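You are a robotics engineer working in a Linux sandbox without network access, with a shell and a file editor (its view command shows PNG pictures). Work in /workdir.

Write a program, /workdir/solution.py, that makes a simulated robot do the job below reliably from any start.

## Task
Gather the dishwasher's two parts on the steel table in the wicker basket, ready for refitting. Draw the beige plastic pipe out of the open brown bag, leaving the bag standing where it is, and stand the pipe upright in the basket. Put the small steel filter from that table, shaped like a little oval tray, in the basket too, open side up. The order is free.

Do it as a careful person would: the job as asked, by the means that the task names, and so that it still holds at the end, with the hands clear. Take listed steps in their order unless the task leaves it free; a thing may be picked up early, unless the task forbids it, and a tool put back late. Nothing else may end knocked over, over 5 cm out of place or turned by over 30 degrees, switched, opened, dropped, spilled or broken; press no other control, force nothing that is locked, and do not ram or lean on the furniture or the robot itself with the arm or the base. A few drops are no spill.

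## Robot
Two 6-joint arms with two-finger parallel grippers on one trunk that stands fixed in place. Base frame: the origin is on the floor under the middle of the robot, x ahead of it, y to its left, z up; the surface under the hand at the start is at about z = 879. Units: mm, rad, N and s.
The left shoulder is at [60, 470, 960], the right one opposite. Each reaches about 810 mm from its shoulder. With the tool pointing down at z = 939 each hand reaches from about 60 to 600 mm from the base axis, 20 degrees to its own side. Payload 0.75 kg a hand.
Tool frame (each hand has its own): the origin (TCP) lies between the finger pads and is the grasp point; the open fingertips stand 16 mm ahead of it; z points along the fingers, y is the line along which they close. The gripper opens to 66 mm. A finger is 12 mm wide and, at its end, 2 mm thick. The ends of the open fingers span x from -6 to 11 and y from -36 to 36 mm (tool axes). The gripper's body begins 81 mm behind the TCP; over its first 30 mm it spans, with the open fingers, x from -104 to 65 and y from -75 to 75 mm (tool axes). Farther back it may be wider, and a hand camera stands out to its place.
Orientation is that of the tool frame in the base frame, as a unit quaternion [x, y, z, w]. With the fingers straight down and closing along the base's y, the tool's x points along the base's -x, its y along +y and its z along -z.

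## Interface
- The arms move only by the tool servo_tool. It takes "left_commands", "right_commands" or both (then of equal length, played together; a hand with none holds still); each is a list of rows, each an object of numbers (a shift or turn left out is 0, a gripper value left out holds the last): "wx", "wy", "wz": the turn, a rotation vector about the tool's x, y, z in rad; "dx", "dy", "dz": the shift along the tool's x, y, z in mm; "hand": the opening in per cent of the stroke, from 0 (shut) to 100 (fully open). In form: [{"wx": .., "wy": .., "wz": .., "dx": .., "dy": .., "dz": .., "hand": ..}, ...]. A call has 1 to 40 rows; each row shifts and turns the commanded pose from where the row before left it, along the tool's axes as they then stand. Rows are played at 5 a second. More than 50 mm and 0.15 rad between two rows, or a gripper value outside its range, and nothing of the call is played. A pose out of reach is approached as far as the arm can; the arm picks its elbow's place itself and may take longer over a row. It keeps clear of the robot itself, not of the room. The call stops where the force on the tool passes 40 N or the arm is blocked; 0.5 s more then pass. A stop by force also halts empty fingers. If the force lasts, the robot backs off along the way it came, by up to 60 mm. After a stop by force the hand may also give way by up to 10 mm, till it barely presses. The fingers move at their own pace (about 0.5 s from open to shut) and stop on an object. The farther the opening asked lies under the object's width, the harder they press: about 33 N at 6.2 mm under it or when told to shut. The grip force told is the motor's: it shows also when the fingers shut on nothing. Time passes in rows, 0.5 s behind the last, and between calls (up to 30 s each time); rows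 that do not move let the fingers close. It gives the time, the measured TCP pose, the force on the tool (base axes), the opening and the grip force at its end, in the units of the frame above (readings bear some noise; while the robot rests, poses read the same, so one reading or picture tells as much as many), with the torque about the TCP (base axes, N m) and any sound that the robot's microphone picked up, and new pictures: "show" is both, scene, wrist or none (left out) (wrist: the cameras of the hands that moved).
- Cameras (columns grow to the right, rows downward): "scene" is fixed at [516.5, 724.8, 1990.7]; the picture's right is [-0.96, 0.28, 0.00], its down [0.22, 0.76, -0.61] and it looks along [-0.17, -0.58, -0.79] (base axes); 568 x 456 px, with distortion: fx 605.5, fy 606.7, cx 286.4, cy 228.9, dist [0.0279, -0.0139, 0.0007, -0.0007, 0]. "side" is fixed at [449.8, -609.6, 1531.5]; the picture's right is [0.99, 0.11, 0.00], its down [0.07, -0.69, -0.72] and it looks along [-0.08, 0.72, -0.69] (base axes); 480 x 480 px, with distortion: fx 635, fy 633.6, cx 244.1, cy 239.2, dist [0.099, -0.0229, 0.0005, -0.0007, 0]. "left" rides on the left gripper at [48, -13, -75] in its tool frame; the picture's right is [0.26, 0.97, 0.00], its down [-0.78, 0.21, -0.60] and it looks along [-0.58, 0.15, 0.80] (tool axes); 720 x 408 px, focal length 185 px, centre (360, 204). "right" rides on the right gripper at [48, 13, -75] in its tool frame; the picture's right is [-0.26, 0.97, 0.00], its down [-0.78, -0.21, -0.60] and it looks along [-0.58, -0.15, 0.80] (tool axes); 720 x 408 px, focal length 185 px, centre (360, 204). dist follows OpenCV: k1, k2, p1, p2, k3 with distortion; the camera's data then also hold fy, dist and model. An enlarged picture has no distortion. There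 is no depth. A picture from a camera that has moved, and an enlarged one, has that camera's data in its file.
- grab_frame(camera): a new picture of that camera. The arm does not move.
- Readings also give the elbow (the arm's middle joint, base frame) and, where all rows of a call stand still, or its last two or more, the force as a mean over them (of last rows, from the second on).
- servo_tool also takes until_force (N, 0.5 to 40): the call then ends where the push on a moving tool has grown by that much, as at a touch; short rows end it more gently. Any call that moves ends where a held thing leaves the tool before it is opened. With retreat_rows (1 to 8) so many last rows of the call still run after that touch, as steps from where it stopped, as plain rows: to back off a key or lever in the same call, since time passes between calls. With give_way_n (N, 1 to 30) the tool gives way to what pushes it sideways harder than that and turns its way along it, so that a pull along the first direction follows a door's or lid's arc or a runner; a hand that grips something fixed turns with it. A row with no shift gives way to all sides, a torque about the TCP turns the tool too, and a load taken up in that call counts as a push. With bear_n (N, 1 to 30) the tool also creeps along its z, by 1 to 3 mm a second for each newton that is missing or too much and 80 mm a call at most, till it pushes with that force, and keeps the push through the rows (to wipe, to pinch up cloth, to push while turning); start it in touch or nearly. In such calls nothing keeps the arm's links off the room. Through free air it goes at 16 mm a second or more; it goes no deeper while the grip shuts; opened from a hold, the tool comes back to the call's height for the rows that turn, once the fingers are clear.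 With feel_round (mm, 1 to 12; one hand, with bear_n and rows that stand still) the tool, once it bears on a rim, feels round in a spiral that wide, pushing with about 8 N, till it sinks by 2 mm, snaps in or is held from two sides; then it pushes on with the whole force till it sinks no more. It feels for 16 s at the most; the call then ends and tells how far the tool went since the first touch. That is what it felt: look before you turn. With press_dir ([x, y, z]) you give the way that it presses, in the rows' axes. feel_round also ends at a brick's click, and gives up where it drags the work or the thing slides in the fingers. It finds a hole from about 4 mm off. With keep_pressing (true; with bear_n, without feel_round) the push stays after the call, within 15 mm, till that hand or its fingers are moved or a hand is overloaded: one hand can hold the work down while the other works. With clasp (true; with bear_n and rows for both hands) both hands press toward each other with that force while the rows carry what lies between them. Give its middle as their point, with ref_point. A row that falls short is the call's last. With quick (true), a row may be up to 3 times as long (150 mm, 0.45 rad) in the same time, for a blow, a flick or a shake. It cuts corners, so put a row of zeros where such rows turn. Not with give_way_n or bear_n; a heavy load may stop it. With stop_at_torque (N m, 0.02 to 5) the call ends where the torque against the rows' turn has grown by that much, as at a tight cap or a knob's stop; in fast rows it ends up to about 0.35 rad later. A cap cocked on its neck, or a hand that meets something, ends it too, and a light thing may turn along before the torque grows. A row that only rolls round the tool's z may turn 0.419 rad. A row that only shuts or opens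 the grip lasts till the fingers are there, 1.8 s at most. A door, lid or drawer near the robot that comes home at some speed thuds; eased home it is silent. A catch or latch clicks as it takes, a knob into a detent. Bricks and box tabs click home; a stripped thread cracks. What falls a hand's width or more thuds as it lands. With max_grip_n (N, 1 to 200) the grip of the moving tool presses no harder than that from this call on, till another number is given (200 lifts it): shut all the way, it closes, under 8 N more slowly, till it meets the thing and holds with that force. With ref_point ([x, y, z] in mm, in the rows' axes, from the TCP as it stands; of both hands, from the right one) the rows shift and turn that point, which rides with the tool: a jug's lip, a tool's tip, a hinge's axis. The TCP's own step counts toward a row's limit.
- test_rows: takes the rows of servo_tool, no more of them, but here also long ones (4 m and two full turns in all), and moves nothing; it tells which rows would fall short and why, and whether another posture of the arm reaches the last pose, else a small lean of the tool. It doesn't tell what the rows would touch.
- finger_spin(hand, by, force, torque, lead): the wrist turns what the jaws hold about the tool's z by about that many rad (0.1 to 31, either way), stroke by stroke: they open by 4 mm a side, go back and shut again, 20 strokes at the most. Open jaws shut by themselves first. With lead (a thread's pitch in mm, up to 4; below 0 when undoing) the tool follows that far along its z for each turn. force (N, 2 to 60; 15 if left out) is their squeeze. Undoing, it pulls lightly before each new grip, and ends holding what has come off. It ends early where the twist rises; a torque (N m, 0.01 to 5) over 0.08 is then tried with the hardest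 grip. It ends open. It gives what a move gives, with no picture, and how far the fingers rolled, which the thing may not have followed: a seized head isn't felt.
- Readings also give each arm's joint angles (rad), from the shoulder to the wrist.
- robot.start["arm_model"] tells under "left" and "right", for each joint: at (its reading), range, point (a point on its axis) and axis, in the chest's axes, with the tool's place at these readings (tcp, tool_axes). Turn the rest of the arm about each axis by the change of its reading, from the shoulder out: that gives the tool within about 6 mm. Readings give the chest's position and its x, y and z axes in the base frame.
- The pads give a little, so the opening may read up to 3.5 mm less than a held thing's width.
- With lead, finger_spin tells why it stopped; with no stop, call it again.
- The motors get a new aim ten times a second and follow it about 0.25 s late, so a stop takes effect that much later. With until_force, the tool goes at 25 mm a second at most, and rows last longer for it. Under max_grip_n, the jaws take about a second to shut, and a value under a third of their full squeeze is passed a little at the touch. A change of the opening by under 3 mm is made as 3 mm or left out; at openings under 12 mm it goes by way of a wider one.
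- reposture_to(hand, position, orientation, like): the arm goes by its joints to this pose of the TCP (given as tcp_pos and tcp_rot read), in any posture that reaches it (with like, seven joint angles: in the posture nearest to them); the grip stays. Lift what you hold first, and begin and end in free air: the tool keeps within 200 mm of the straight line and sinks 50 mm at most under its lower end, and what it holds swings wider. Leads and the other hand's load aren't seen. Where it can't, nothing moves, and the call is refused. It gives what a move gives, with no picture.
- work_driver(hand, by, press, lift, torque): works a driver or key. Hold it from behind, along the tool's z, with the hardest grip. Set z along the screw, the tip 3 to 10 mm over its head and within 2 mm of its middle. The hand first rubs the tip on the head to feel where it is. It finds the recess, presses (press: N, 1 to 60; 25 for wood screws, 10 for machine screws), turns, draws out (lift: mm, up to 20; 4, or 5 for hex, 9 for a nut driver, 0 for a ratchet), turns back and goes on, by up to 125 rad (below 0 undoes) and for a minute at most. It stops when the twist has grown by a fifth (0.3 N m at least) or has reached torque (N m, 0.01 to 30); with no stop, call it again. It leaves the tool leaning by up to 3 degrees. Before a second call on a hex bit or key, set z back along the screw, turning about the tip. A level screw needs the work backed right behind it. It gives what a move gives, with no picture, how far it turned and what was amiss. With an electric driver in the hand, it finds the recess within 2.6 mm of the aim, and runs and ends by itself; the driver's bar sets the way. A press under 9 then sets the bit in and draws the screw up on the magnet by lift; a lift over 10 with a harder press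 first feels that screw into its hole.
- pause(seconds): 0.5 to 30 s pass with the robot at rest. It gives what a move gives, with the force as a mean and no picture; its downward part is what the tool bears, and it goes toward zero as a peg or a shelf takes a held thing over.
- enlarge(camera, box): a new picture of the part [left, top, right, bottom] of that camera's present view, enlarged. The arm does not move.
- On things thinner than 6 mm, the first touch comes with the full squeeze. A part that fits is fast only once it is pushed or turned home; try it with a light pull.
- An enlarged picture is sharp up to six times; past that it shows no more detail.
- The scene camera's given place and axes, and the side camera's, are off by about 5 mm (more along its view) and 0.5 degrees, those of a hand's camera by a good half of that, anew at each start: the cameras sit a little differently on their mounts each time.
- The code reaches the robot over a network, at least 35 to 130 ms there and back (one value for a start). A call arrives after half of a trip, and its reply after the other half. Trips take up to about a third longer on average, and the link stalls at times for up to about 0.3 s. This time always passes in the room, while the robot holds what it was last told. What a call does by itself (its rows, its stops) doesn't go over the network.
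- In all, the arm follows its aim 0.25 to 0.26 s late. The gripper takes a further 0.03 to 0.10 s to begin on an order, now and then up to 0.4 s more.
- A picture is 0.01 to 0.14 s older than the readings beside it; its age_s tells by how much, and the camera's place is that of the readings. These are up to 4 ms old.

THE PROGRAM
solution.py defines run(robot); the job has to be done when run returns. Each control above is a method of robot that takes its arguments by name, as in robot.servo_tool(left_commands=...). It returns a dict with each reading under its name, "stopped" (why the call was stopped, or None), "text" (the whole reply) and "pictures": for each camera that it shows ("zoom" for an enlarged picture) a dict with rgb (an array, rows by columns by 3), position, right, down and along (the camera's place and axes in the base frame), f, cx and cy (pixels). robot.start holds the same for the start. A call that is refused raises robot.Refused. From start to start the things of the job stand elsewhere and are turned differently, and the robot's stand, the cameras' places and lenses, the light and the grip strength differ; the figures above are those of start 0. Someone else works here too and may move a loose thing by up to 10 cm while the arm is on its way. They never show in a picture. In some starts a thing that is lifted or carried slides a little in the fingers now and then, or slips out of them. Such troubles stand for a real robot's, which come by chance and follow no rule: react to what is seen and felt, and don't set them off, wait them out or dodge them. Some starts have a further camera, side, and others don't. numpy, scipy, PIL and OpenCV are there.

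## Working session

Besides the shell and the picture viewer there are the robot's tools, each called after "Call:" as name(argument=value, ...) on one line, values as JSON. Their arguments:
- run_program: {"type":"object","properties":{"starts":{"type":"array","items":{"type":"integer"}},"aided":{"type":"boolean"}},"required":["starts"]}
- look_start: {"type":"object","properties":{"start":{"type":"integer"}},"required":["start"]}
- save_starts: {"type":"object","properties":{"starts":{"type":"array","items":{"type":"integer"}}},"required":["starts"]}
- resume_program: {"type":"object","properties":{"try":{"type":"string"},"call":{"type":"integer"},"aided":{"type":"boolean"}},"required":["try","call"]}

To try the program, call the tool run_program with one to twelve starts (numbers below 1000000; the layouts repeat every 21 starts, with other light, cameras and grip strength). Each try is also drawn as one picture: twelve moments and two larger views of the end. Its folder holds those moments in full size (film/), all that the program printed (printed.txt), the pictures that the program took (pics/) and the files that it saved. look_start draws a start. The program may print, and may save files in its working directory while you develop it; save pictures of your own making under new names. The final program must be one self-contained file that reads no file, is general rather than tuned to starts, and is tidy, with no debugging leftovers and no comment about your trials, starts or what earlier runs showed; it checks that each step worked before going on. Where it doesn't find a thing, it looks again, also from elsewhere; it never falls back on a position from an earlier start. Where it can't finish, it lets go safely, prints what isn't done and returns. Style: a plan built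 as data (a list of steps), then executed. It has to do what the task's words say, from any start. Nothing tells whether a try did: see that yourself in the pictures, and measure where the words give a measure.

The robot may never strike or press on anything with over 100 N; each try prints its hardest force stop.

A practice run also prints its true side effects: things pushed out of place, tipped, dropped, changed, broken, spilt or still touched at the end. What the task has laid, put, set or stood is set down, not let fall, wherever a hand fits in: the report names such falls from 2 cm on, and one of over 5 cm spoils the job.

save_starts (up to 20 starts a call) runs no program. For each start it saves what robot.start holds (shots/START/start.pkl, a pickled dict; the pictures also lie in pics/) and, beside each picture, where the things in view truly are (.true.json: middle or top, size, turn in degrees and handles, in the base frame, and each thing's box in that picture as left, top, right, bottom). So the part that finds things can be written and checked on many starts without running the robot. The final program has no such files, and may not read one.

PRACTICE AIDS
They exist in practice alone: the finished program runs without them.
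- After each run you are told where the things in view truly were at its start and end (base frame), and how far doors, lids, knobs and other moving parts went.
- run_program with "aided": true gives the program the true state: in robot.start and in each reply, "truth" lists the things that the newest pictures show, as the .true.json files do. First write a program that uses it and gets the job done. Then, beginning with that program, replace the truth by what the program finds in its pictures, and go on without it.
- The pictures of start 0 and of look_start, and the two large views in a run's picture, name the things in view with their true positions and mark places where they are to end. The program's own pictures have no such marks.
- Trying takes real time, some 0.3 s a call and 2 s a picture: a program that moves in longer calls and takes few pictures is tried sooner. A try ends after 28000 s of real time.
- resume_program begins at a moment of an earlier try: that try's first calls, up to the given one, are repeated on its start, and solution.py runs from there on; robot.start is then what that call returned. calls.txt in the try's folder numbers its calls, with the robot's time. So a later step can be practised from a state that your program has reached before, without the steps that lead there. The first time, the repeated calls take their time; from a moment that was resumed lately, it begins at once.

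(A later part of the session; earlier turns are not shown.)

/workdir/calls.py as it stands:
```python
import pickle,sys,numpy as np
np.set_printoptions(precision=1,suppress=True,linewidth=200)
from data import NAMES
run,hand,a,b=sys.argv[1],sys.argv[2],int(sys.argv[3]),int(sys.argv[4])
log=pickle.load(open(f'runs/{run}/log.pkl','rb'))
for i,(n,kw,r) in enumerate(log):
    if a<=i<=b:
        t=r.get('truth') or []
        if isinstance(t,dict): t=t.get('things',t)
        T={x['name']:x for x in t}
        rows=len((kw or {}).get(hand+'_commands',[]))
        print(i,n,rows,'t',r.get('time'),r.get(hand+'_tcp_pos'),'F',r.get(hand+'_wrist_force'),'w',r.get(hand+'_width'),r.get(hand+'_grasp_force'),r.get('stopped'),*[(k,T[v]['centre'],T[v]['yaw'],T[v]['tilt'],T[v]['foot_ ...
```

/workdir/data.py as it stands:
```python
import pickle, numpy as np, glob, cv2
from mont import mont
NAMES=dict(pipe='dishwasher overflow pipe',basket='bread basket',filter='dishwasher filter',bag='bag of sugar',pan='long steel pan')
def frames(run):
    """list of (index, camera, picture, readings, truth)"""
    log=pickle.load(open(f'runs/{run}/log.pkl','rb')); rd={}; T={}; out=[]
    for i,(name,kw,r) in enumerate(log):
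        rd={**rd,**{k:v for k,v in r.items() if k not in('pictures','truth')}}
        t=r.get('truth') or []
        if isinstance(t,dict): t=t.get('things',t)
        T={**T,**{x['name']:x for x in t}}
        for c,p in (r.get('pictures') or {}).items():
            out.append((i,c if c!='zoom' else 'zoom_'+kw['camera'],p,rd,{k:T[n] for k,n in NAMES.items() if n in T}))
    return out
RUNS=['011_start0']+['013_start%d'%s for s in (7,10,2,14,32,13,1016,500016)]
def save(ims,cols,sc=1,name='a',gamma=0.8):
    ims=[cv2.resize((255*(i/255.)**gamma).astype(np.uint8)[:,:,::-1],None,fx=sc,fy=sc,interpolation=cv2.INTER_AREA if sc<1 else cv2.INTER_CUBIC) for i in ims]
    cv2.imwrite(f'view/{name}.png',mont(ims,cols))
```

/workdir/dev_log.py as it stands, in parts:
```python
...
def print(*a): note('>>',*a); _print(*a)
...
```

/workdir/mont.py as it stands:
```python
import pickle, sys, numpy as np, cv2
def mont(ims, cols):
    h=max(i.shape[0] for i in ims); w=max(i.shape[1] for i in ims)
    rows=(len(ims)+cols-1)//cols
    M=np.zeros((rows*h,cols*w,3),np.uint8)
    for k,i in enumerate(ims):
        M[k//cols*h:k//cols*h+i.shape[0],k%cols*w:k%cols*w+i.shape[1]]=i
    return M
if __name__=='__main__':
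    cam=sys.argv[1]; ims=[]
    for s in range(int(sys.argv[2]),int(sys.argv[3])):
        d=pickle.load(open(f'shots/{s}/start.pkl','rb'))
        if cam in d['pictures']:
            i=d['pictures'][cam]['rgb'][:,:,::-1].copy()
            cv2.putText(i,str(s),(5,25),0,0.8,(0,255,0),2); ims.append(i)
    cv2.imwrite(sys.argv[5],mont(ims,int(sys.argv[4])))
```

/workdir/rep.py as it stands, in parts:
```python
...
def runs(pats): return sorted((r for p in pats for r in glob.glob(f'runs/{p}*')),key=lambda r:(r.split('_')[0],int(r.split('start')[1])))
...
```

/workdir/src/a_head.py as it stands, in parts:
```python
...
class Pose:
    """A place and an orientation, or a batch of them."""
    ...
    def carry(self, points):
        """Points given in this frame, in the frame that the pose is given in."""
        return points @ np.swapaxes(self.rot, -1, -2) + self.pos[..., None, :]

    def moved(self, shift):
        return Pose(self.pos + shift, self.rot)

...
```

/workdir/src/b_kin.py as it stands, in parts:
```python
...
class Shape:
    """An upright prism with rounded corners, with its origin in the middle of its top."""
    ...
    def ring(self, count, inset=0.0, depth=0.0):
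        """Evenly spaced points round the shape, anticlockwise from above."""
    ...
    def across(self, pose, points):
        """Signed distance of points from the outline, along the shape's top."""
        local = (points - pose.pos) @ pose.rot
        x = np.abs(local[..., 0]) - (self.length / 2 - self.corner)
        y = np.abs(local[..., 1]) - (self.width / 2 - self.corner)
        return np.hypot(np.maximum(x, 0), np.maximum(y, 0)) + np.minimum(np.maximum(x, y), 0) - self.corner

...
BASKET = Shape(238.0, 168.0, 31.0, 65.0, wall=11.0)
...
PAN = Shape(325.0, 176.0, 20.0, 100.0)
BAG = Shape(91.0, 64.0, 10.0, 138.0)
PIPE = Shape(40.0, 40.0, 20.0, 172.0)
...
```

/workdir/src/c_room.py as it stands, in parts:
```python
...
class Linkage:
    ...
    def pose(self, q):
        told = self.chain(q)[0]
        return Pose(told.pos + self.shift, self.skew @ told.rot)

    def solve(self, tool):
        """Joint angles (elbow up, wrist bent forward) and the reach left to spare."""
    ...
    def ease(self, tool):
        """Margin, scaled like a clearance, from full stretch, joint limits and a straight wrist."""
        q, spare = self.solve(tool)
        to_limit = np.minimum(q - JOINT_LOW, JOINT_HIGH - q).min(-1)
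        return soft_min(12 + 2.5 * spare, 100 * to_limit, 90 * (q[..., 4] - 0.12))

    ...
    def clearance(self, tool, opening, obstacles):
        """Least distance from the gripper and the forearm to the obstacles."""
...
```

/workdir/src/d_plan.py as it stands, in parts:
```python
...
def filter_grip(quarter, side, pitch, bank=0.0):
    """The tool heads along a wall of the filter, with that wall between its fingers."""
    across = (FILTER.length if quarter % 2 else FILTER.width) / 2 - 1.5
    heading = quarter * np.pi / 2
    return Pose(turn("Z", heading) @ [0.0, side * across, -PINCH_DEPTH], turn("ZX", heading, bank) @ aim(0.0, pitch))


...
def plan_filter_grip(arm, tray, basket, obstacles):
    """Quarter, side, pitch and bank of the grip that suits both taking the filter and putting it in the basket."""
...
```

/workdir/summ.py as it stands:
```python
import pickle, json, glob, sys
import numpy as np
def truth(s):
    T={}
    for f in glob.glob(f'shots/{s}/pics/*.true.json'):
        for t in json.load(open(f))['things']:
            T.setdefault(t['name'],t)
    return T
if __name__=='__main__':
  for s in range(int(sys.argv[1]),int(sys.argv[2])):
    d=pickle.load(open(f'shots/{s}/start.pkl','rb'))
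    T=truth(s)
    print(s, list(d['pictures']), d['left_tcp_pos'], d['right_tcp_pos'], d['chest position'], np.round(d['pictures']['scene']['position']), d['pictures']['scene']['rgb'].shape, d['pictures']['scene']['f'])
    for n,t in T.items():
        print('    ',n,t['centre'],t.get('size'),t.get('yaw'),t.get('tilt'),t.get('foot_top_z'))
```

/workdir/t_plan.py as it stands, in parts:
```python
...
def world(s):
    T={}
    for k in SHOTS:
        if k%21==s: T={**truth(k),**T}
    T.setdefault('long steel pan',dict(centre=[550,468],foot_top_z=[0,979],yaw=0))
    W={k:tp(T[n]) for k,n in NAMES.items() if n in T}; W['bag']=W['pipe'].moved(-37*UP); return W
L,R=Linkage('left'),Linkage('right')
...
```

View /workdir/runs/020_start2102/film.png

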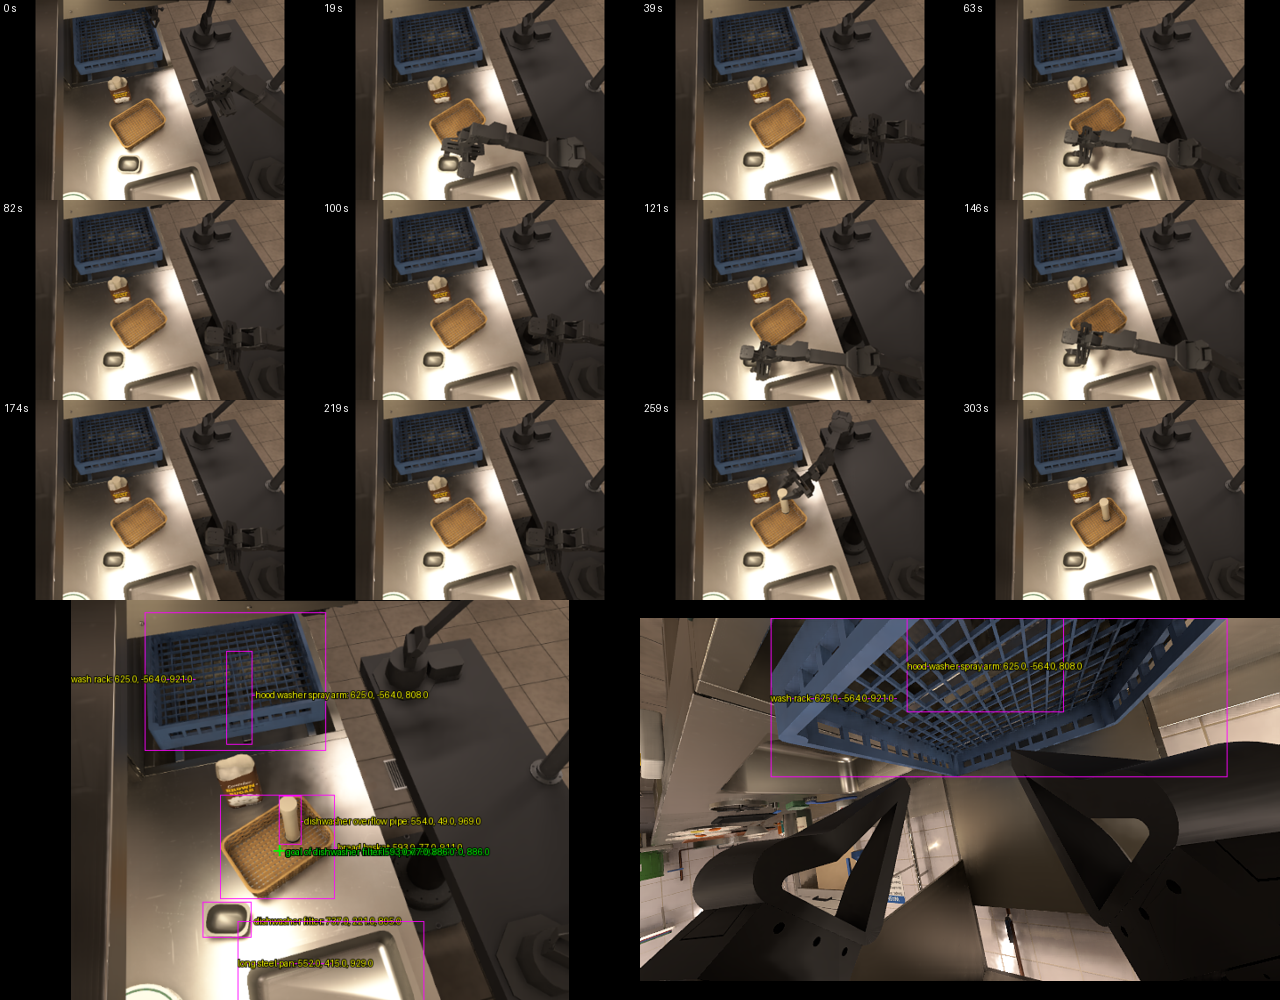

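```bash
cd /workdir && cat > moves.py <<'EOF'
import pickle,sys,numpy as np
from rep import runs
from data import NAMES
for run in runs(sys.argv[1:]):
    log=pickle.load(open(run+'/log.pkl','rb')); last=None; rd={}
    for i,(n,kw,r) in enumerate(log):
        rd={**rd,**r}; t=r.get('truth') or []
        if isinstance(t,dict): t=t.get('things',t)
        for x in t:
            if x['name']==NAMES['filter']:
                if last is not None and rd['left_width']>25 and np.linalg.norm(np.subtract(x['centre'],last['centre']))>20:
                    d=np.subtract(x['centre'],last['centre']); print(run[5:],'layout',int(run.split('start')[1])%21,i,n,last['centre'],'->',x['centre'],'d %.0f dir %.0f'%(np.linalg.norm(d),np.degrees(np.arctan2(d[1],d[0]))),'yaw',last['yaw'],x['yaw'],'tcp',rd['left_tcp_pos'])
                last=x
EOF
python3 moves.py 014 015 016 019 020; python3 calls.py 020_start2102 left 36 48 filter basket | cut -c1-220; grep -E "STOP|==" runs/020_start210[047]/notes.txt | grep -B1 STOP | cut -c1-150
```

```text
015_start1 layout 1 14 servo_tool [434.0, 189.0, 895.0] -> [521.0, 174.0, 895.0] d 88 dir -10 yaw 164.0 164.0 tcp [482.0, 176.8, 964.1]
015_start3 layout 3 14 servo_tool [530.0, 206.0, 895.0] -> [606.0, 241.0, 895.0] d 84 dir 25 yaw 4.0 6.0 tcp [484.7, 204.1, 937.4]
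015_start4 layout 4 12 servo_tool [491.0, 276.0, 895.0] -> [449.0, 329.0, 895.0] d 68 dir 128 yaw -128.0 -130.0 tcp [513.2, 251.3, 963.7]
015_start9 layout 9 12 servo_tool [472.0, 289.0, 895.0] -> [504.0, 239.0, 895.0] d 59 dir -57 yaw -33.0 -33.0 tcp [453.7, 265.4, 962.8]
016_start18 layout 18 12 servo_tool [485.0, 232.0, 895.0] -> [426.0, 263.0, 895.0] d 67 dir 152 yaw 46.0 47.0 tcp [460.6, 251.7, 959.0]
016_start18 layout 18 13 grab_frame [426.0, 263.0, 895.0] -> [400.0, 277.0, 895.0] d 30 dir 152 yaw 47.0 46.0 tcp [460.6, 251.7, 959.0]
020_start2100 layout 0 12 servo_tool [505.0, 196.0, 895.0] -> [599.0, 228.0, 895.0] d 99 dir 19 yaw -59.0 -59.0 tcp [475.4, 178.5, 964.4]
020_start2101 layout 1 31 servo_tool [436.0, 190.0, 895.0] -> [510.0, 171.0, 895.0] d 76 dir -14 yaw 167.0 167.0 tcp [385.5, 205.4, 968.9]
020_start2102 layout 2 12 servo_tool [674.0, 256.0, 895.0] -> [737.0, 221.0, 895.0] d 72 dir -29 yaw -15.0 -15.0 tcp [630.5, 266.3, 973.8]
020_start2103 layout 3 12 servo_tool [530.0, 206.0, 895.0] -> [570.0, 248.0, 895.0] d 58 dir 46 yaw 4.0 4.0 tcp [488.8, 204.3, 961.7]
020_start2105 layout 5 12 servo_tool [339.0, 187.0, 895.0] -> [387.0, 222.0, 895.0] d 59 dir 36 yaw -21.0 -23.0 tcp [330.7, 157.1, 967.7]
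020_start2106 layout 6 14 servo_tool [564.0, 184.0, 895.0] -> [513.0, 168.0, 895.0] d 53 dir -163 yaw -140.0 -141.0 tcp [543.6, 196.7, 968.8]
020_start2110 layout 10 12 servo_tool [461.0, 225.0, 895.0] -> [519.0, 206.0, 895.0] d 61 dir -18 yaw 156.0 156.0 tcp [452.5, 199.2, 959.7]
36 servo_tool 5 t 64.4 [724.7, 189.9, 962.8] F [23.4, -12.0, 3.6] w 32.9 0.1 None ('basket', [599.0, 80.0, 911.0], -158.0, 0, [879.0, 944.0]) ('filter', [737.0, 221.0, 895.0], -15.0, 0, [879.0, 911.0])
37 grab_frame 0 t None None F None w None None None ('basket', [599.0, 80.0, 911.0], -158.0, 0, [879.0, 944.0]) ('filter', [737.0, 221.0, 895.0], -15.0, 0, [879.0, 911.0])
38 servo_tool 5 t 66.3 [724.2, 190.7, 939.4] F [23.0, -11.1, 4.3] w 32.9 0.1 None ('basket', [599.0, 80.0, 911.0], -158.0, 0, [879.0, 944.0]) ('filter', [737.0, 221.0, 895.0], -15.0, 0, [879.0, 911.0])
39 grab_frame 0 t None None F None w None None None ('basket', [599.0, 80.0, 911.0], -158.0, 0, [879.0, 944.0]) ('filter', [737.0, 221.0, 895.0], -15.0, 0, [879.0, 911.0])
40 servo_tool 8 t 68.7 [729.6, 192.0, 935.5] F [0.8, 0.5, 9.8] w 32.9 0.1 None ('basket', [599.0, 80.0, 911.0], -158.0, 0, [879.0, 944.0]) ('filter', [737.0, 221.0, 895.0], -15.0, 0, [879.0, 911.0])
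41 servo_tool 5 t 70.4 [729.8, 192.2, 935.1] F [18.0, -8.5, 16.5] w 32.7 0.0 None ('basket', [599.0, 80.0, 911.0], -158.0, 0, [879.0, 944.0]) ('filter', [737.0, 221.0, 895.0], -15.0, 0, [879.0, 911.0])
42 servo_tool 5 t 72.1 [730.0, 192.4, 935.6] F [10.8, -2.7, 14.9] w 32.7 0.0 None ('basket', [599.0, 80.0, 911.0], -158.0, 0, [879.0, 944.0]) ('filter', [737.0, 221.0, 895.0], -15.0, 0, [879.0, 911.0])
43 servo_tool 5 t 73.7 [729.7, 192.5, 935.0] F [26.5, -10.3, 18.2] w 32.9 0.1 None ('basket', [599.0, 80.0, 911.0], -158.0, 0, [879.0, 944.0]) ('filter', [737.0, 221.0, 895.0], -15.0, 0, [879.0, 911.0])
44 servo_tool 5 t 75.4 [728.9, 192.5, 934.7] F [0.9, 1.8, 14.5] w 32.7 0.0 None ('basket', [598.0, 80.0, 911.0], -157.0, 0, [879.0, 944.0]) ('filter', [737.0, 221.0, 895.0], -15.0, 0, [879.0, 911.0])
45 servo_tool 15 t 79.2 [726.3, 189.0, 1044.0] F [5.0, -3.4, 5.9] w 32.9 0.0 None ('basket', [593.0, 80.0, 911.0], -157.0, 0, [879.0, 944.0]) ('filter', [737.0, 221.0, 895.0], -15.0, 0, [879.0, 911.0])
46 reposture_to 0 t 81.5 [365.2, 334.7, 1123.4] F [9.9, -4.8, 5.9] w 32.9 0.1 None ('basket', [593.0, 80.0, 911.0], -157.0, 0, [879.0, 944.0]) ('filter', [737.0, 221.0, 895.0], -15.0, 0, [879.0, 911.0])
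47 reposture_to 0 t 83.7 [291.7, 705.4, 1082.3] F [8.9, 5.8, 7.0] w 32.9 0.1 None ('basket', [593.0, 80.0, 911.0], -157.0, 0, [879.0, 944.0]) ('filter', [737.0, 221.0, 895.0], -15.0, 0, [879.0, 911.0])
48 enlarge 0 t None None F None w None None None ('basket', [593.0, 80.0, 911.0], -157.0, 0, [879.0, 944.0]) ('filter', [737.0, 221.0, 895.0], -15.0, 0, [879.0, 911.0])
runs/020_start2100/notes.txt:== pinch the filter and lift it #34 t54.9
runs/020_start2100/notes.txt:   STOP 37 servo_tool stopped in row 4 (left hand): the force on the tool passed its limit at 40 N (the readings are from
runs/020_start2100/notes.txt:   STOP 38 servo_tool stopped in row 5 (left hand): the force on the tool passed its limit at 40 N (the readings are from
runs/020_start2100/notes.txt:   STOP 40 servo_tool stopped in row 5 (left hand): the force on the tool passed its limit at 40 N (the readings are from
runs/020_start2100/notes.txt:   STOP 41 servo_tool stopped in row 4 (left hand): the force on the tool passed its limit at 40 N (the readings are from
--
runs/020_start2104/notes.txt:== set the filter down #27 t44.7
runs/020_start2104/notes.txt:   STOP 28 servo_tool stopped in row 7 (left hand): the force on the tool passed its limit at 40 N (the readings are from
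runs/020_start2104/notes.txt:== withdraw #36 t63.5
runs/020_start2104/notes.txt:   STOP 36 servo_tool stopped in row 6 (left hand): the force on the tool passed its limit at 40 N (the readings are from
runs/020_start2104/notes.txt:   STOP 37 servo_tool stopped in row 5 (left hand): the force on the tool passed its limit at 40 N (the readings are from
runs/020_start2104/notes.txt:   STOP 41 reposture_to stopped (left hand): the force on the tool passed its limit at 40 N (the readings are from after 
runs/020_start2104/notes.txt:   STOP 42 servo_tool stopped in row 4 (left hand): the force on the tool passed its limit at 40 N (the readings are from
--
runs/020_start2107/notes.txt:== carry the filter over the basket #19 t35.3
runs/020_start2107/notes.txt:   STOP 20 servo_tool stopped in row 5 (left hand): the force on the tool passed its limit at 40 N (the readings are from
runs/020_start2107/notes.txt:   STOP 26 servo_tool stopped in row 4 (left hand): the force on the tool passed its limit at 40 N (the readings are from
```

```bash
cd /workdir && awk '/face the pipe/{p=1} p' runs/020_start2110/notes.txt | sed -e "s/('filter'[^)]*)//; s/('basket'[^)]*)//" | grep -v "find basket" | cut -c1-150 | head -90
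```

```text
== face the pipe #52 t92.8
     near pipe #[56] match 0.84 share 1.00 trust 0.84 [ 627. -103. 1054.] yaw -3 tilt 0.0 moved [ 8.9  7.3 -0. ]
   end right [ 512. -132. 1114.] w 65.9 shift [0. 0. 0.] skew [3.6 1.6 1.5] load None
   truth ('pipe', [620.0, -100.0, 968.0], 180.0, 0, 882.0)   ('bag', [620.0, -100.0, 948.0], 180.0, 0, 879.0)
== look into the basket #57 t105.7
     near basket #[58] match 0.81 share 0.67 trust 0.66 [690.  84. 942.] yaw 41 tilt 0.0 moved [12.3  3.  -2.5]
     near pipe #[60] match 0.87 share 1.00 trust 0.87 [ 614. -106. 1057.] yaw 2 tilt 0.0 moved [-0.2 -0.4  0.3]
   end right [ 505. -129. 1098.] w 65.9 shift [-12.  -3.  -0.] skew [3.6 1.5 1.4] load None
   truth ('pipe', [620.0, -100.0, 968.0], 180.0, 0, 882.0)   ('bag', [620.0, -100.0, 948.0], 180.0, 0, 879.0)
== reach for the pipe #61 t109.8
     track pipe #[62] match 0.86 share 1.00 trust 0.86 [ 614. -107. 1053.] yaw -1 tilt 0.0 moved [-0.4 -0.5 -0.8]
     track pipe #[64] match 0.87 share 1.00 trust 0.87 [ 615. -107. 1053.] yaw -1 tilt 0.0 moved [ 0.7 -0.1 -0.6]
     track pipe #[67] match 0.90 share 1.00 trust 0.90 [ 615. -107. 1054.] yaw 2 tilt 0.0 moved [ 0.1  0.  -0.2]
   end right [ 614. -107. 1042.] w 65.9 shift [-12.  -3.   1.] skew [3.6 0.3 2. ] load None
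   truth ('pipe', [620.0, -100.0, 968.0], 180.0, 0, 882.0)   ('bag', [620.0, -100.0, 948.0], 180.0, 0, 879.0)
== draw the pipe out of the bag #68 t120.2
>> draw the pipe out of the bag: the fingers missed the pipe
   truth ('pipe', [620.0, -98.0, 968.0], 179.0, 0, 882.0)   ('bag', [620.0, -98.0, 948.0], 179.0, 0, 879.0)
== withdraw #69 t122.5
   end right [ 360. -568. 1096.] w 65.9 shift [-12.  -3.   1.] skew [3.6 0.3 2. ] load None
   truth ('pipe', [620.0, -98.0, 968.0], 179.0, 0, 882.0)   ('bag', [620.0, -98.0, 948.0], 179.0, 0, 879.0)
== look #74 t134.6
     near bag #[74] match 0.71 share 1.00 trust 0.71 [ 617. -108. 1017.] yaw -6 tilt 0.0 moved [ 2.8 -0.7  0. ]
     near basket #[74] match 0.86 share 1.00 trust 0.86 [677.  81. 944.] yaw 40 tilt 0.0 moved [-0.1 -0.   0. ]
   truth ('pipe', [620.0, -98.0, 968.0], 179.0, 0, 882.0)   ('bag', [620.0, -98.0, 948.0], 179.0, 0, 879.0)
== face the pipe #75 t134.6
     near pipe #[79] match 0.87 share 1.00 trust 0.87 [ 614. -104. 1054.] yaw 5 tilt 0.0 moved [-3.3  3.2  0. ]
   end right [ 510.  -99. 1104.] w 65.9 shift [-12.  -3.   1.] skew [3.7 0.1 1.9] load None
   truth ('pipe', [620.0, -98.0, 968.0], 179.0, 0, 882.0)   ('bag', [620.0, -98.0, 948.0], 179.0, 0, 879.0)
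== look into the basket #80 t146.3
     near basket #[81] match 0.82 share 0.65 trust 0.66 [677.  82. 945.] yaw 41 tilt 0.0 moved [-0.3  1.   0.7]
     near pipe #[83] match 0.85 share 1.00 trust 0.85 [ 614. -105. 1053.] yaw -4 tilt 0.0 moved [-0.8  0.1 -0.3]
   end right [ 517.  -95. 1087.] w 65.9 shift [-12.  -4.   1.] skew [3.8 0.2 2. ] load None
   truth ('pipe', [620.0, -98.0, 968.0], 179.0, 0, 882.0)   ('bag', [620.0, -98.0, 948.0], 179.0, 0, 879.0)
== reach for the pipe #84 t150.6
     track pipe #[85] match 0.86 share 1.00 trust 0.86 [ 616. -104. 1056.] yaw -0 tilt 0.0 moved [2.6 1.4 1.7]
     track pipe #[87] match 0.85 share 1.00 trust 0.85 [ 615. -104. 1054.] yaw 1 tilt 0.0 moved [-1.1 -0.5  0.4]
     track pipe #[89] match 0.88 share 1.00 trust 0.88 [ 616. -104. 1054.] yaw 3 tilt 0.0 moved [ 0.6  0.1 -0.4]
   end right [ 616. -104. 1042.] w 65.9 shift [-12.  -4.  -0.] skew [3.3 1.7 1.5] load None
   truth ('pipe', [620.0, -98.0, 968.0], 179.0, 0, 882.0)   ('bag', [620.0, -98.0, 948.0], 179.0, 0, 879.0)
== draw the pipe out of the bag #90 t159.2
   STOP 91 servo_tool stopped in row 8 (right hand): the held thing left the tool; the commanded pose is now the measured 
>> draw the pipe out of the bag: the load slipped out of the right hand
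   end right [ 615. -104. 1105.] w 0.0 shift [-12.  -4.  -0.] skew [3.3 1.7 1.5] load None
   truth ('pipe', [623.0, -93.0, 968.0], 180.0, 1, 882.0)   ('bag', [620.0, -98.0, 948.0], 179.0, 0, 879.0)
== withdraw #92 t165.2
   end right [ 360. -569. 1095.] w 65.9 shift [-12.  -4.  -0.] skew [3.3 1.7 1.5] load None
   truth ('pipe', [623.0, -92.0, 968.0], 180.0, 0, 882.0)   ('bag', [620.0, -98.0, 948.0], 179.0, 0, 879.0)
== look #97 t177.8
     near bag #[97] match 0.58 share 1.00 trust 0.58 [ 617. -108. 1017.] yaw -5 tilt 0.0 moved [ 1.4 -3.3  0. ]
     near basket #[97] match 0.86 share 1.00 trust 0.86 [677.  81. 944.] yaw 40 tilt 0.0 moved [-0.2 -0.   0. ]
   truth ('pipe', [623.0, -92.0, 968.0], 180.0, 0, 882.0)   ('bag', [620.0, -98.0, 948.0], 179.0, 0, 879.0)
== face the pipe #98 t177.8
     near pipe #[102] match 0.86 share 1.00 trust 0.86 [ 617. -100. 1053.] yaw 2 tilt 0.0 moved [-0.8  7.8 -0.9]
   end right [ 510. -100. 1110.] w 65.9 shift [-12.  -4.   1.] skew [3.8 0.3 2. ] load None
   truth ('pipe', [623.0, -92.0, 968.0], 180.0, 0, 882.0)   ('bag', [620.0, -98.0, 948.0], 179.0, 0, 879.0)
== look into the basket #103 t189.6
     near basket #[104] match 0.83 share 0.63 trust 0.66 [678.  81. 943.] yaw 41 tilt 0.0 moved [ 0.2 -0.2 -0.5]
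     near pipe #[106] match 0.87 share 1.00 trust 0.87 [ 617. -100. 1055.] yaw -4 tilt 0.0 moved [ 0.1 -0.5  0.1]
   end right [ 516.  -96. 1092.] w 65.9 shift [-12.  -4.   1.] skew [3.8 0.2 1.7] load None
   truth ('pipe', [623.0, -92.0, 968.0], 180.0, 0, 882.0)   ('bag', [620.0, -98.0, 948.0], 179.0, 0, 879.0)
== reach for the pipe #107 t194.1
     track pipe #[108] match 0.87 share 1.00 trust 0.87 [ 618. -100. 1053.] yaw -0 tilt 0.0 moved [ 1.3  0.1 -0.5]
     track pipe #[110] match 0.87 share 1.00 trust 0.87 [ 618. -100. 1054.] yaw -0 tilt 0.0 moved [-0.  -0.2 -0.1]
     track pipe #[112] match 0.87 share 1.00 trust 0.87 [ 618. -100. 1054.] yaw 2 tilt 0.0 moved [-0.1  0.3 -0.3]
   end right [ 616.  -98. 1043.] w 65.9 shift [-12.  -4.   2.] skew [3.6 0.3 1.8] load None
   truth ('pipe', [623.0, -92.0, 968.0], 180.0, 0, 882.0)   ('bag', [620.0, -98.0, 948.0], 179.0, 0, 879.0)
== draw the pipe out of the bag #113 t202.7
   end right [ 618. -100. 1200.] w 37.4 shift [-12.  -4.   2.] skew [3.6 0.3 1.8] load (array([-0.9,  1. , -9.1]), 'tilt 0.5')
   truth ('pipe', [626.0, -93.0, 1128.0], -180.0, 1, 1042.0)   ('bag', [621.0, -98.0, 948.0], 179.0, 0, 879.0)
== carry the pipe over the basket #115 t210.5
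     held held #[115] match 0.58 share 1.00 [ 620.  -99. 1210.] tilt 0.8 moved [0.9 2.  0.3] true tilt 1
     held held #[118] match 0.68 share 1.00 [ 596.   64. 1136.] tilt 0.9 moved [-1.3  0.7 -0.7] true tilt 2
     track basket #[118] match 0.45 share 0.08 trust 0.17 [678.  78. 944.] yaw 40 tilt 0.0 moved [ 1.1 -2.4  0. ]
     track basket #[119] match 0.85 share 0.81 trust 0.76 [677.  81. 944.] yaw 40 tilt 0.0 moved [-0.4  0.4  0. ]
   end right [ 597.   58. 1133.] w 37.4 shift [-12.  -4.   2.] skew [3.7 0.9 2.1] load (array([-1.2, -2.3, -8.7]), 'tilt 0.5')
   truth ('pipe', [599.0, 66.0, 1063.0], -145.0, 1, 977.0)   ('bag', [621.0, -98.0, 948.0], 179.0, 0, 879.0)
== stand the pipe #122 t222.8
     held held #[126] match 0.57 share 1.00 [ 594.   57. 1055.] tilt 1.3 moved [-0.1 -1.3  1.3] true tilt 1
     track basket #[132] match 0.66 share 0.66 trust 0.54 [676.  80. 946.] yaw 40 tilt 0.0 moved [-1.1 -1.3  2.4]
     near pipe #[132] match 0.86 share 1.00 trust 0.86 [ 592.   63. 1053.] yaw -31 tilt 0.0 moved [-2.2  5.4 -2. ]
     track pipe #[132] match 0.64 share 1.00 trust 0.64 [ 592.   63. 1053.] yaw -32 tilt 0.6 moved [-0.3 -0.3  0.1]
   end right [ 541.   22. 1036.] w 65.9 shift [-11.  -3.  -1.] skew [2.7 2.7 1.4] load None
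   truth ('pipe', [593.0, 65.0, 969.0], -145.0, 0, 883.0)   ('bag', [621.0, -98.0, 948.0], 179.0, 0, 879.0)
== withdraw #133 t243.4
   end right [ 361. -569. 1099.] w 65.9 shift [-11.  -3.  -1.] skew [2.7 2.7 1.4] load None
   truth ('pipe', [593.0, 65.0, 969.0], -145.0, 0, 883.0)   ('bag', [621.0, -98.0, 948.0], 179.0, 0, 879.0)
== look #138 t256.5
     near pipe #[138] match 0.72 share 1.00 trust 0.72 [ 591.   58. 1053.] yaw 4 tilt 0.0 moved [-0.2 -5.   0. ]
     near basket #[138] match 0.83 share 1.00 trust 0.83 [677.  81. 944.] yaw 40 tilt 0.0 moved [-0.2 -0.   0. ]
```

```bash
cd /workdir && python3 calls.py 020_start2110 right 65 70 pipe bag | cut -c1-220; python3 calls.py 020_start2110 right 88 92 pipe bag | cut -c1-260; python3 calls.py 020_start2100 left 30 44 filter pan | cut -c1-240;  python3 calls.py 020_start2104 left 24 43 filter | cut -c1-240; python3 calls.py 020_start2107 left 24 33 filter | cut -c1-240
```

```text
65 servo_tool 7 t 118.5 [626.0, -102.1, 1039.3] F [1.7, 2.0, -2.3] w 65.9 0.0 None ('pipe', [620.0, -100.0, 968.0], 180.0, 0, [882.0, 1054.0]) ('bag', [620.0, -100.0, 948.0], 180.0, 0, [879.0, 1017.0])
66 servo_tool 5 t 120.2 [625.7, -103.5, 1040.9] F [10.3, 12.2, -1.1] w 65.9 0.0 None ('pipe', [620.0, -100.0, 968.0], 180.0, 0, [882.0, 1054.0]) ('bag', [620.0, -100.0, 948.0], 180.0, 0, [879.0, 1017.0])
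67 grab_frame 0 t None None F None w None None None ('pipe', [620.0, -100.0, 968.0], 180.0, 0, [882.0, 1054.0]) ('bag', [620.0, -100.0, 948.0], 180.0, 0, [879.0, 1017.0])
68 servo_tool 4 t 122.5 [626.8, -106.0, 1040.8] F [-1.5, -1.9, -0.4] w 48.6 13.5 None ('pipe', [620.0, -98.0, 968.0], 179.0, 0, [882.0, 1054.0]) ('bag', [620.0, -98.0, 948.0], 179.0, 0, [879.0, 1017.0])
69 servo_tool 4 t 124.1 [626.7, -106.1, 1040.8] F [-1.3, -2.9, -2.0] w 65.9 0.0 None ('pipe', [620.0, -98.0, 968.0], 179.0, 0, [882.0, 1054.0]) ('bag', [620.0, -98.0, 948.0], 179.0, 0, [879.0, 1017.0])
70 servo_tool 9 t 126.6 [568.5, -102.0, 1082.0] F [-1.6, -2.0, -2.1] w 65.9 0.1 None ('pipe', [620.0, -98.0, 968.0], 179.0, 0, [882.0, 1054.0]) ('bag', [620.0, -98.0, 948.0], 179.0, 0, [879.0, 1017.0])
88 servo_tool 7 t 159.2 [627.0, -99.8, 1043.0] F [5.1, 5.1, -2.6] w 65.9 0.0 None ('pipe', [620.0, -98.0, 968.0], 179.0, 0, [882.0, 1054.0]) ('bag', [620.0, -98.0, 948.0], 179.0, 0, [879.0, 1017.0])
89 grab_frame 0 t None None F None w None None None ('pipe', [620.0, -98.0, 968.0], 179.0, 0, [882.0, 1054.0]) ('bag', [620.0, -98.0, 948.0], 179.0, 0, [879.0, 1017.0])
90 servo_tool 4 t 162.2 [626.9, -100.0, 1042.9] F [7.5, 7.3, 0.1] w 36.7 15.0 None ('pipe', [619.0, -97.0, 968.0], 179.0, 1, [882.0, 1055.0]) ('bag', [620.0, -98.0, 948.0], 179.0, 0, [879.0, 1017.0])
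91 servo_tool 21 t 165.2 [626.1, -99.7, 1104.8] F [-0.4, -0.2, -0.7] w 0.0 0.0 stopped in row 8 (right hand): the held thing left the tool; the commanded pose is now the measured one ('pipe', [623.0, -93.0, 968.0], 180.0, 1, [882.0, 1054.0]) ('bag', [620.0, -9
92 servo_tool 4 t 167.1 [626.1, -99.8, 1104.6] F [2.2, 1.8, 0.7] w 65.9 0.1 None ('pipe', [623.0, -92.0, 968.0], 180.0, 0, [882.0, 1054.0]) ('bag', [620.0, -98.0, 948.0], 179.0, 0, [879.0, 1017.0])
30 grab_frame 0 t None None F None w None None None ('filter', [599.0, 228.0, 895.0], -59.0, 0, [879.0, 911.0]) ('pan', [500.0, 368.0, 929.0], 180.0, 0, [879.0, 979.0])
31 servo_tool 6 t 53.3 [569.9, 211.3, 936.1] F [16.4, -8.9, 2.4] w 33.0 0.1 None ('filter', [599.0, 228.0, 895.0], -59.0, 0, [879.0, 911.0]) ('pan', [500.0, 368.0, 929.0], 180.0, 0, [879.0, 979.0])
32 servo_tool 5 t 54.9 [570.9, 211.1, 943.1] F [-2.8, 1.6, -1.8] w 33.0 0.0 None ('filter', [599.0, 228.0, 895.0], -59.0, 0, [879.0, 911.0]) ('pan', [500.0, 368.0, 929.0], 180.0, 0, [879.0, 979.0])
33 grab_frame 0 t None None F None w None None None ('filter', [599.0, 228.0, 895.0], -59.0, 0, [879.0, 911.0]) ('pan', [500.0, 368.0, 929.0], 180.0, 0, [879.0, 979.0])
34 servo_tool 8 t 57.3 [571.0, 209.7, 907.5] F [-24.6, 14.1, -6.3] w 33.0 0.0 None ('filter', [599.0, 228.0, 895.0], -59.0, 0, [879.0, 911.0]) ('pan', [500.0, 368.0, 929.0], 180.0, 0, [879.0, 979.0])
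35 servo_tool 5 t 59.0 [570.6, 210.1, 904.3] F [18.1, -10.5, 3.9] w 33.0 0.1 None ('filter', [599.0, 228.0, 895.0], -59.0, 0, [879.0, 911.0]) ('pan', [500.0, 368.0, 929.0], 180.0, 0, [879.0, 979.0])
36 servo_tool 4 t 61.2 [571.2, 209.6, 906.9] F [10.0, -5.9, 3.8] w 2.5 22.5 None ('filter', [598.0, 227.0, 895.0], -59.0, 0, [879.0, 911.0]) ('pan', [500.0, 368.0, 929.0], 180.0, 0, [879.0, 979.0])
37 servo_tool 13 t 62.6 [569.2, 210.6, 922.0] F [-30.6, 16.5, -7.0] w 2.2 23.1 stopped in row 4 (left hand): the force on the tool passed its limit at 40 N (the readings are from after the stop); the commanded pose is now the measured one (
38 servo_tool 19 t 64.0 [567.4, 211.2, 924.8] F [-28.0, 15.6, -6.8] w 2.2 23.1 stopped in row 5 (left hand): the force on the tool passed its limit at 40 N (the readings are from after the stop); the commanded pose is now the measured one (
39 servo_tool 19 t 68.4 [572.8, 208.8, 1023.2] F [4.2, -1.9, -1.0] w 2.2 22.6 None ('filter', [601.0, 225.0, 1012.0], -60.0, 11, [986.0, 1038.0]) ('pan', [500.0, 370.0, 929.0], 180.0, 0, [879.0, 979.0])
40 servo_tool 5 t 70.1 [572.1, 208.6, 1023.9] F [-6.5, 3.4, -1.9] w 2.2 23.2 stopped in row 5 (left hand): the force on the tool passed its limit at 40 N (the readings are from after the stop); the commanded pose is now the measured one ('f
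41 servo_tool 6 t 71.4 [571.0, 209.0, 1022.9] F [6.8, -3.7, 5.7] w 2.2 23.7 stopped in row 4 (left hand): the force on the tool passed its limit at 40 N (the readings are from after the stop); the commanded pose is now the measured one ('fi
42 servo_tool 6 t 73.2 [571.7, 208.6, 1021.2] F [25.6, -15.5, 7.6] w 2.2 23.4 None ('filter', [600.0, 225.0, 1010.0], -60.0, 12, [984.0, 1036.0]) ('pan', [500.0, 370.0, 929.0], 180.0, 0, [879.0, 979.0])
43 servo_tool 5 t 74.8 [570.6, 210.5, 1034.5] F [19.2, -11.3, 9.8] w 2.2 22.7 None ('filter', [599.0, 227.0, 1023.0], -60.0, 13, [996.0, 1051.0]) ('pan', [500.0, 370.0, 929.0], 180.0, 0, [879.0, 979.0])
44 servo_tool 15 t 78.8 [400.2, 22.8, 1034.5] F [-8.9, 13.7, -7.1] w 2.2 22.7 None ('filter', [429.0, 12.0, 1016.0], -112.0, 9, [992.0, 1041.0]) ('pan', [500.0, 370.0, 929.0], 180.0, 0, [879.0, 979.0])
24 servo_tool 7 t 44.7 [569.4, 30.4, 994.1] F [-21.8, 17.2, -8.6] w 2.4 17.6 None ('filter', [591.0, 53.0, 979.0], 139.0, 13, [951.0, 1007.0])
25 grab_frame 0 t None None F None w None None None ('filter', [591.0, 54.0, 982.0], 139.0, 13, [953.0, 1010.0])
26 enlarge 0 t None None F None w None None None ('filter', [591.0, 54.0, 982.0], 139.0, 13, [954.0, 1010.0])
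27 servo_tool 8 t 47.5 [570.8, 26.4, 955.8] F [-20.0, 16.9, -7.1] w 2.4 17.4 None ('filter', [591.0, 50.0, 941.0], 139.0, 10, [915.0, 967.0])
28 servo_tool 12 t 49.5 [570.6, 26.2, 922.8] F [-23.6, 20.8, -6.4] w 2.4 17.9 stopped in row 7 (left hand): the force on the tool passed its limit at 40 N (the readings are from after the stop); the commanded pose is now the measured one ('
29 servo_tool 12 t 52.5 [573.1, 23.2, 909.6] F [19.7, -15.8, 9.2] w 3.3 20.5 None ('filter', [593.0, 46.0, 899.0], 140.0, 0, [883.0, 915.0])
30 servo_tool 12 t 55.6 [572.9, 23.4, 909.7] F [-9.5, 7.7, 0.9] w 3.3 21.0 None ('filter', [594.0, 46.0, 899.0], 140.0, 0, [883.0, 915.0])
31 servo_tool 4 t 57.0 [572.9, 22.9, 909.5] F [23.9, -20.2, 9.5] w 20.2 0.0 None ('filter', [595.0, 47.0, 899.0], 140.0, 0, [883.0, 915.0])
32 servo_tool 11 t 59.9 [569.2, 26.9, 974.1] F [-0.7, 0.0, -1.6] w 20.2 0.0 None ('filter', [594.0, 48.0, 899.0], 140.0, 0, [883.0, 915.0])
33 servo_tool 5 t 61.7 [568.8, 25.5, 973.9] F [22.2, -19.7, 4.9] w 20.2 0.1 None ('filter', [594.0, 48.0, 899.0], 140.0, 0, [883.0, 915.0])
34 servo_tool 5 t 63.5 [569.8, 27.6, 994.9] F [-2.8, 2.7, 2.0] w 20.2 0.1 None ('filter', [594.0, 48.0, 899.0], 140.0, 0, [883.0, 915.0])
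35 grab_frame 0 t None None F None w None None None ('filter', [594.0, 48.0, 899.0], 140.0, 0, [883.0, 915.0])
36 servo_tool 9 t 65.7 [569.4, 29.2, 1022.3] F [-27.4, 22.6, -11.1] w 20.2 0.0 stopped in row 6 (left hand): the force on the tool passed its limit at 40 N (the readings are from after the stop); the commanded pose is now the measured one (
37 servo_tool 8 t 67.2 [570.7, 28.2, 1026.1] F [-22.5, 18.7, -10.3] w 20.2 0.1 stopped in row 5 (left hand): the force on the tool passed its limit at 40 N (the readings are from after the stop); the commanded pose is now the measured one (
38 servo_tool 7 t 69.2 [572.3, 27.6, 1038.6] F [22.0, -18.0, 9.3] w 20.2 0.0 None ('filter', [594.0, 48.0, 899.0], 140.0, 0, [883.0, 915.0])
39 servo_tool 5 t 70.8 [569.7, 27.3, 1039.0] F [23.5, -19.0, 8.5] w 20.2 0.0 None ('filter', [594.0, 48.0, 899.0], 140.0, 0, [883.0, 915.0])
40 servo_tool 5 t 72.6 [569.6, 29.2, 1058.3] F [-21.6, 18.7, -9.8] w 20.2 0.1 None ('filter', [594.0, 48.0, 899.0], 140.0, 0, [883.0, 915.0])
41 reposture_to 0 t 73.8 [562.0, 41.2, 1047.8] F [-25.3, 21.0, -10.2] w 20.2 0.1 stopped (left hand): the force on the tool passed its limit at 40 N (the readings are from after the stop); the commanded pose is now the measured one ('filter
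42 servo_tool 34 t 75.1 [557.2, 44.5, 1046.8] F [-24.1, 20.2, -10.1] w 20.2 0.0 stopped in row 4 (left hand): the force on the tool passed its limit at 40 N (the readings are from after the stop); the commanded pose is now the measured one 
43 reposture_to 0 t 77.2 [334.4, 281.6, 1132.2] F [11.4, -6.4, 8.5] w 20.2 0.2 None ('filter', [594.0, 48.0, 899.0], 140.0, 0, [883.0, 915.0])
24 enlarge 0 t None None F None w None None None ('filter', [658.0, 56.0, 1020.0], -39.0, 21, [985.0, 1054.0])
25 servo_tool 7 t 46.1 [648.7, 38.7, 988.9] F [16.2, -12.0, 3.2] w 2.1 24.8 None ('filter', [664.0, 57.0, 979.0], -38.0, 18, [947.0, 1012.0])
26 servo_tool 5 t 47.4 [649.0, 40.9, 982.0] F [18.7, -12.3, 5.0] w 2.1 25.1 stopped in row 4 (left hand): the force on the tool passed its limit at 40 N (the readings are from after the stop); the commanded pose is now the measured one ('fi
27 servo_tool 6 t 49.4 [648.5, 39.4, 996.2] F [-0.2, 0.0, -0.8] w 2.1 25.1 None ('filter', [664.0, 58.0, 987.0], -39.0, 18, [954.0, 1019.0])
28 grab_frame 0 t None None F None w None None None ('filter', [664.0, 58.0, 987.0], -39.0, 18, [954.0, 1019.0])
29 enlarge 0 t None None F None w None None None ('filter', [664.0, 58.0, 987.0], -39.0, 18, [954.0, 1019.0])
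30 servo_tool 8 t 52.1 [649.0, 40.2, 951.6] F [-11.8, 8.6, -5.4] w 2.1 24.6 None ('filter', [664.0, 59.0, 942.0], -38.0, 15, [912.0, 972.0])
31 servo_tool 5 t 53.7 [648.6, 38.7, 961.4] F [15.0, -10.6, 4.5] w 2.1 24.6 None ('filter', [663.0, 57.0, 951.0], -38.0, 16, [921.0, 982.0])
32 servo_tool 12 t 56.6 [649.2, 38.6, 927.1] F [15.3, -11.1, 3.9] w 2.1 24.5 None ('filter', [664.0, 57.0, 917.0], -39.0, 16, [887.0, 948.0])
33 servo_tool 12 t 59.6 [649.6, 37.3, 916.6] F [17.9, -12.9, 6.1] w 2.4 25.0 None ('filter', [664.0, 55.0, 909.0], -40.0, 12, [882.0, 936.0])
```

```bash
cd /workdir && python3 - <<'EOF'
from data import *
F={i:p for i,c,p,rd,T in frames('020_start2110') if c=='right'}
save([F[67]['rgb'],F[89]['rgb']],2,1.0)
EOF
```

```text
(no output)
```

View /workdir/view/a.png

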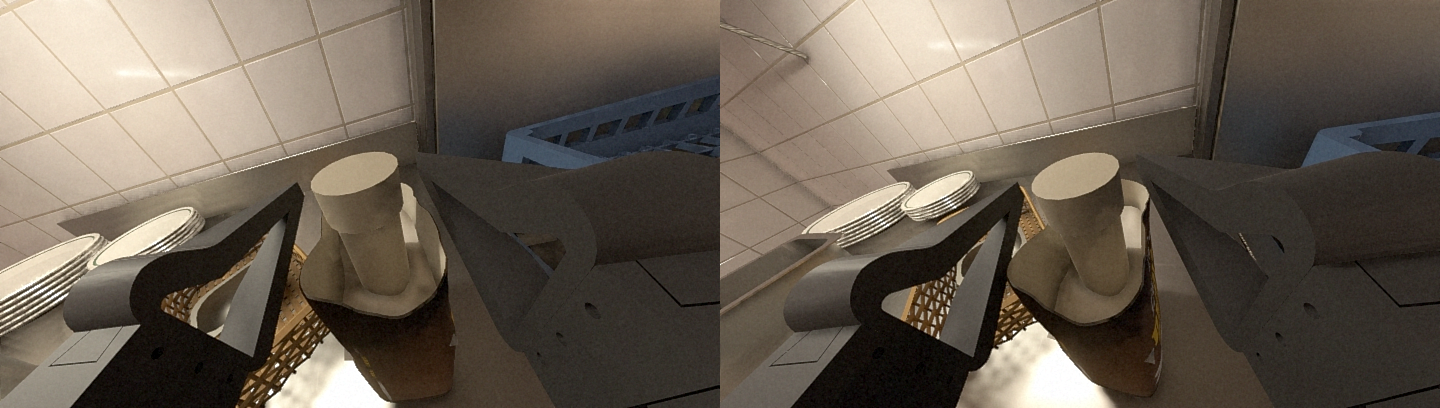

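```bash
cd /workdir && cat > t_moved.py <<'EOF'
from t_plan import *
import multiprocessing as mp
def samples(s,n=16):
    W=world(s); rng=np.random.default_rng(s); out=[]; F=Shape(101.,76.,21.)
    front=W['pan'].pos[0]-500+275
    while len(out)<n:
        a,d=rng.uniform(0,6.283),rng.uniform(50,100); v=np.array([np.cos(a),np.sin(a),0])*d
        ok=True
        for k in (.33,.66,1):
            r=W['filter'].moved(v*k).carry(F.ring(24))
            if BASKET.across(W['basket'],r).min()<3 or PAN.across(W['pan'],r).min()<0 or r[:,0].min()<front: ok=False
        if ok: out.append(W['filter'].moved(v))
    return W,out
def margins(W,tray,p):
    obs=[(PAN,W['pan']),(BAG,W['bag']),(PIPE,W['pipe']),(BASKET,W['basket'])]
    tool=tray@filter_grip(*p)
    return L.clearance(tool,33.,obs),L.solve(tool)[1],L.ease(tool),np.arcsin(-tool.rot[2,2])
def job(s):
    W,T=samples(s); obs=[(PAN,W['pan']),(BAG,W['bag']),(PIPE,W['pipe']),(BASKET,W['basket'])]
    return [(s,*t.pos[:2],*margins(W,t,plan_filter_grip(L,t,W['basket'],obs))) for t in [W['filter']]+T]
if __name__=='__main__':
    W=world(10); ob=[(BAG,W['bag'])]
    log=pickle.load(open('runs/020_start2110/log.pkl','rb'))
    for i in (66,88):
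        R.skew=Rotation.from_rotvec(np.radians([3.6,1,1.8])).as_matrix(); t=R.pose(np.delete(log[i][2]['right_joint angles'],2)); t=Pose(W['pipe'].pos-[0,0,12.],t.rot)
        print('heading %.0f pitch %.2f'%(np.degrees(np.arctan2(t.rot[1,2],t.rot[0,2])),np.arcsin(-t.rot[2,2])),[round(float(R.clearance(t,o,ob)),1) for o in (66.,55.,48.,38.)])
    with mp.Pool(2) as P: A=np.array(sum(P.map(job,range(21)),[]))
    np.save('moved.npy',A)
    for s in range(21):
        a=A[A[:,0]==s]; print(s,a[0,1:3],'cl',a[:,3].round().astype(int),'min spare %.0f'%a[:,4].min(),'min pitch %.2f'%a[:,6].min())
    for th in (-5,0,3,6): print(th,((A[:,3]<th)|(A[:,4]<-4)).mean())
EOF
time OMP_NUM_THREADS=1 python3 t_moved.py
```

```text
heading -4 pitch -0.03 [2.8, -0.0, -1.9, -2.0]
heading 13 pitch -0.02 [2.1, 1.7, 0.9, -0.2]
0 [505. 196.] cl [40 34 31 39 40 43 45 37 36 35 38 33 40 40 39 29 36] min spare 14 min pitch 1.31
1 [434. 189.] cl [25 41 30 22 26 39 23 24 32 24 33 32 32 31 20 28 20] min spare 27 min pitch 0.86
2 [674. 256.] cl [ 4 -4  2 13 19  0 15  0 -1 19 22 -3  0 -5  5  1  1] min spare -0 min pitch 0.70
3 [530. 206.] cl [37 17 24 35 27 23 13 36 20 21 29 22 15 12 27 36 14] min spare 41 min pitch 0.91
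4 [491. 276.] cl [40 45 52 80 52 52 32 44 50 46 45 60 55 60 33 46 42] min spare 57 min pitch 1.14
5 [339. 187.] cl [48 56 24 43 46 58 60 90 64 59 54 64 28 25 68 91 20] min spare 135 min pitch 0.83
6 [564. 184.] cl [28 67 30 40 70 51 56 57 41 50 49 24 77 32 65 64 77] min spare 7 min pitch 0.80
7 [549. 251.] cl [13 63 19 11  9 13 15 66 41  6 48 58 13 11 37 22 16] min spare 59 min pitch 0.87
8 [542. 244.] cl [31 30 40 35 25 27 33 26 36 23 27 32 34 37 25 23 29] min spare 13 min pitch 1.03
9 [472. 289.] cl [32 27 79 31 25 29 30 35 36 36 26 33 31 28 73 32 27] min spare 48 min pitch 1.06
10 [461. 225.] cl [ 34  51  78  38 119   6  72  76  50  43  43  51  36  47  51  54  19] min spare 52 min pitch 0.88
11 [521. 197.] cl [25 40 19 35 38 36 36 38 27 23 38 42 25 23 26 22 16] min spare 22 min pitch 1.13
12 [328. 300.] cl [37 43 28 43 76 83 22 50 56 44 70 37 60 71 63 88 28] min spare 187 min pitch 1.27
13 [513. 162.] cl [40 31 27 28 37 27 31 35 32 34 30 37 33 43 31 28 36] min spare 48 min pitch 1.11
14 [553. 151.] cl [11 10 15 17 23 13 14 17 21  3 22 11 11  7  8 16 30] min spare 22 min pitch 0.82
15 [617. 260.] cl [56 26 47 34 43 32 28 56 39 40 31 25 40 35 42 35 31] min spare 14 min pitch 1.03
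16 [500. 256.] cl [30 38 26 33 23 28 24 31 39 36 31 39 30 24 22 30 31] min spare 12 min pitch 1.00
17 [370. 220.] cl [49 56 22 63 40 39 49 39 24 44 45 41 52 64 63 22 38] min spare 133 min pitch 1.14
18 [485. 232.] cl [27 29 31 30 28 25 35 31 32 34 24 28 31 27 31 28 36] min spare 12 min pitch 1.22
19 [408. 258.] cl [49 32 41 58 79 32 63 38 78 35 63 58 31 79 75 40 69] min spare 171 min pitch 1.23
20 [410. 250.] cl [41 43 65 77 44 56 29 57 58 63 48 63 28 33 45 30 29] min spare 136 min pitch 1.21
-5 0.0028011204481792717
0 0.01680672268907563
3 0.028011204481792718
6 0.04201680672268908
real	6m3.874s
user	8m40.580s
sys	2m7.230s
```

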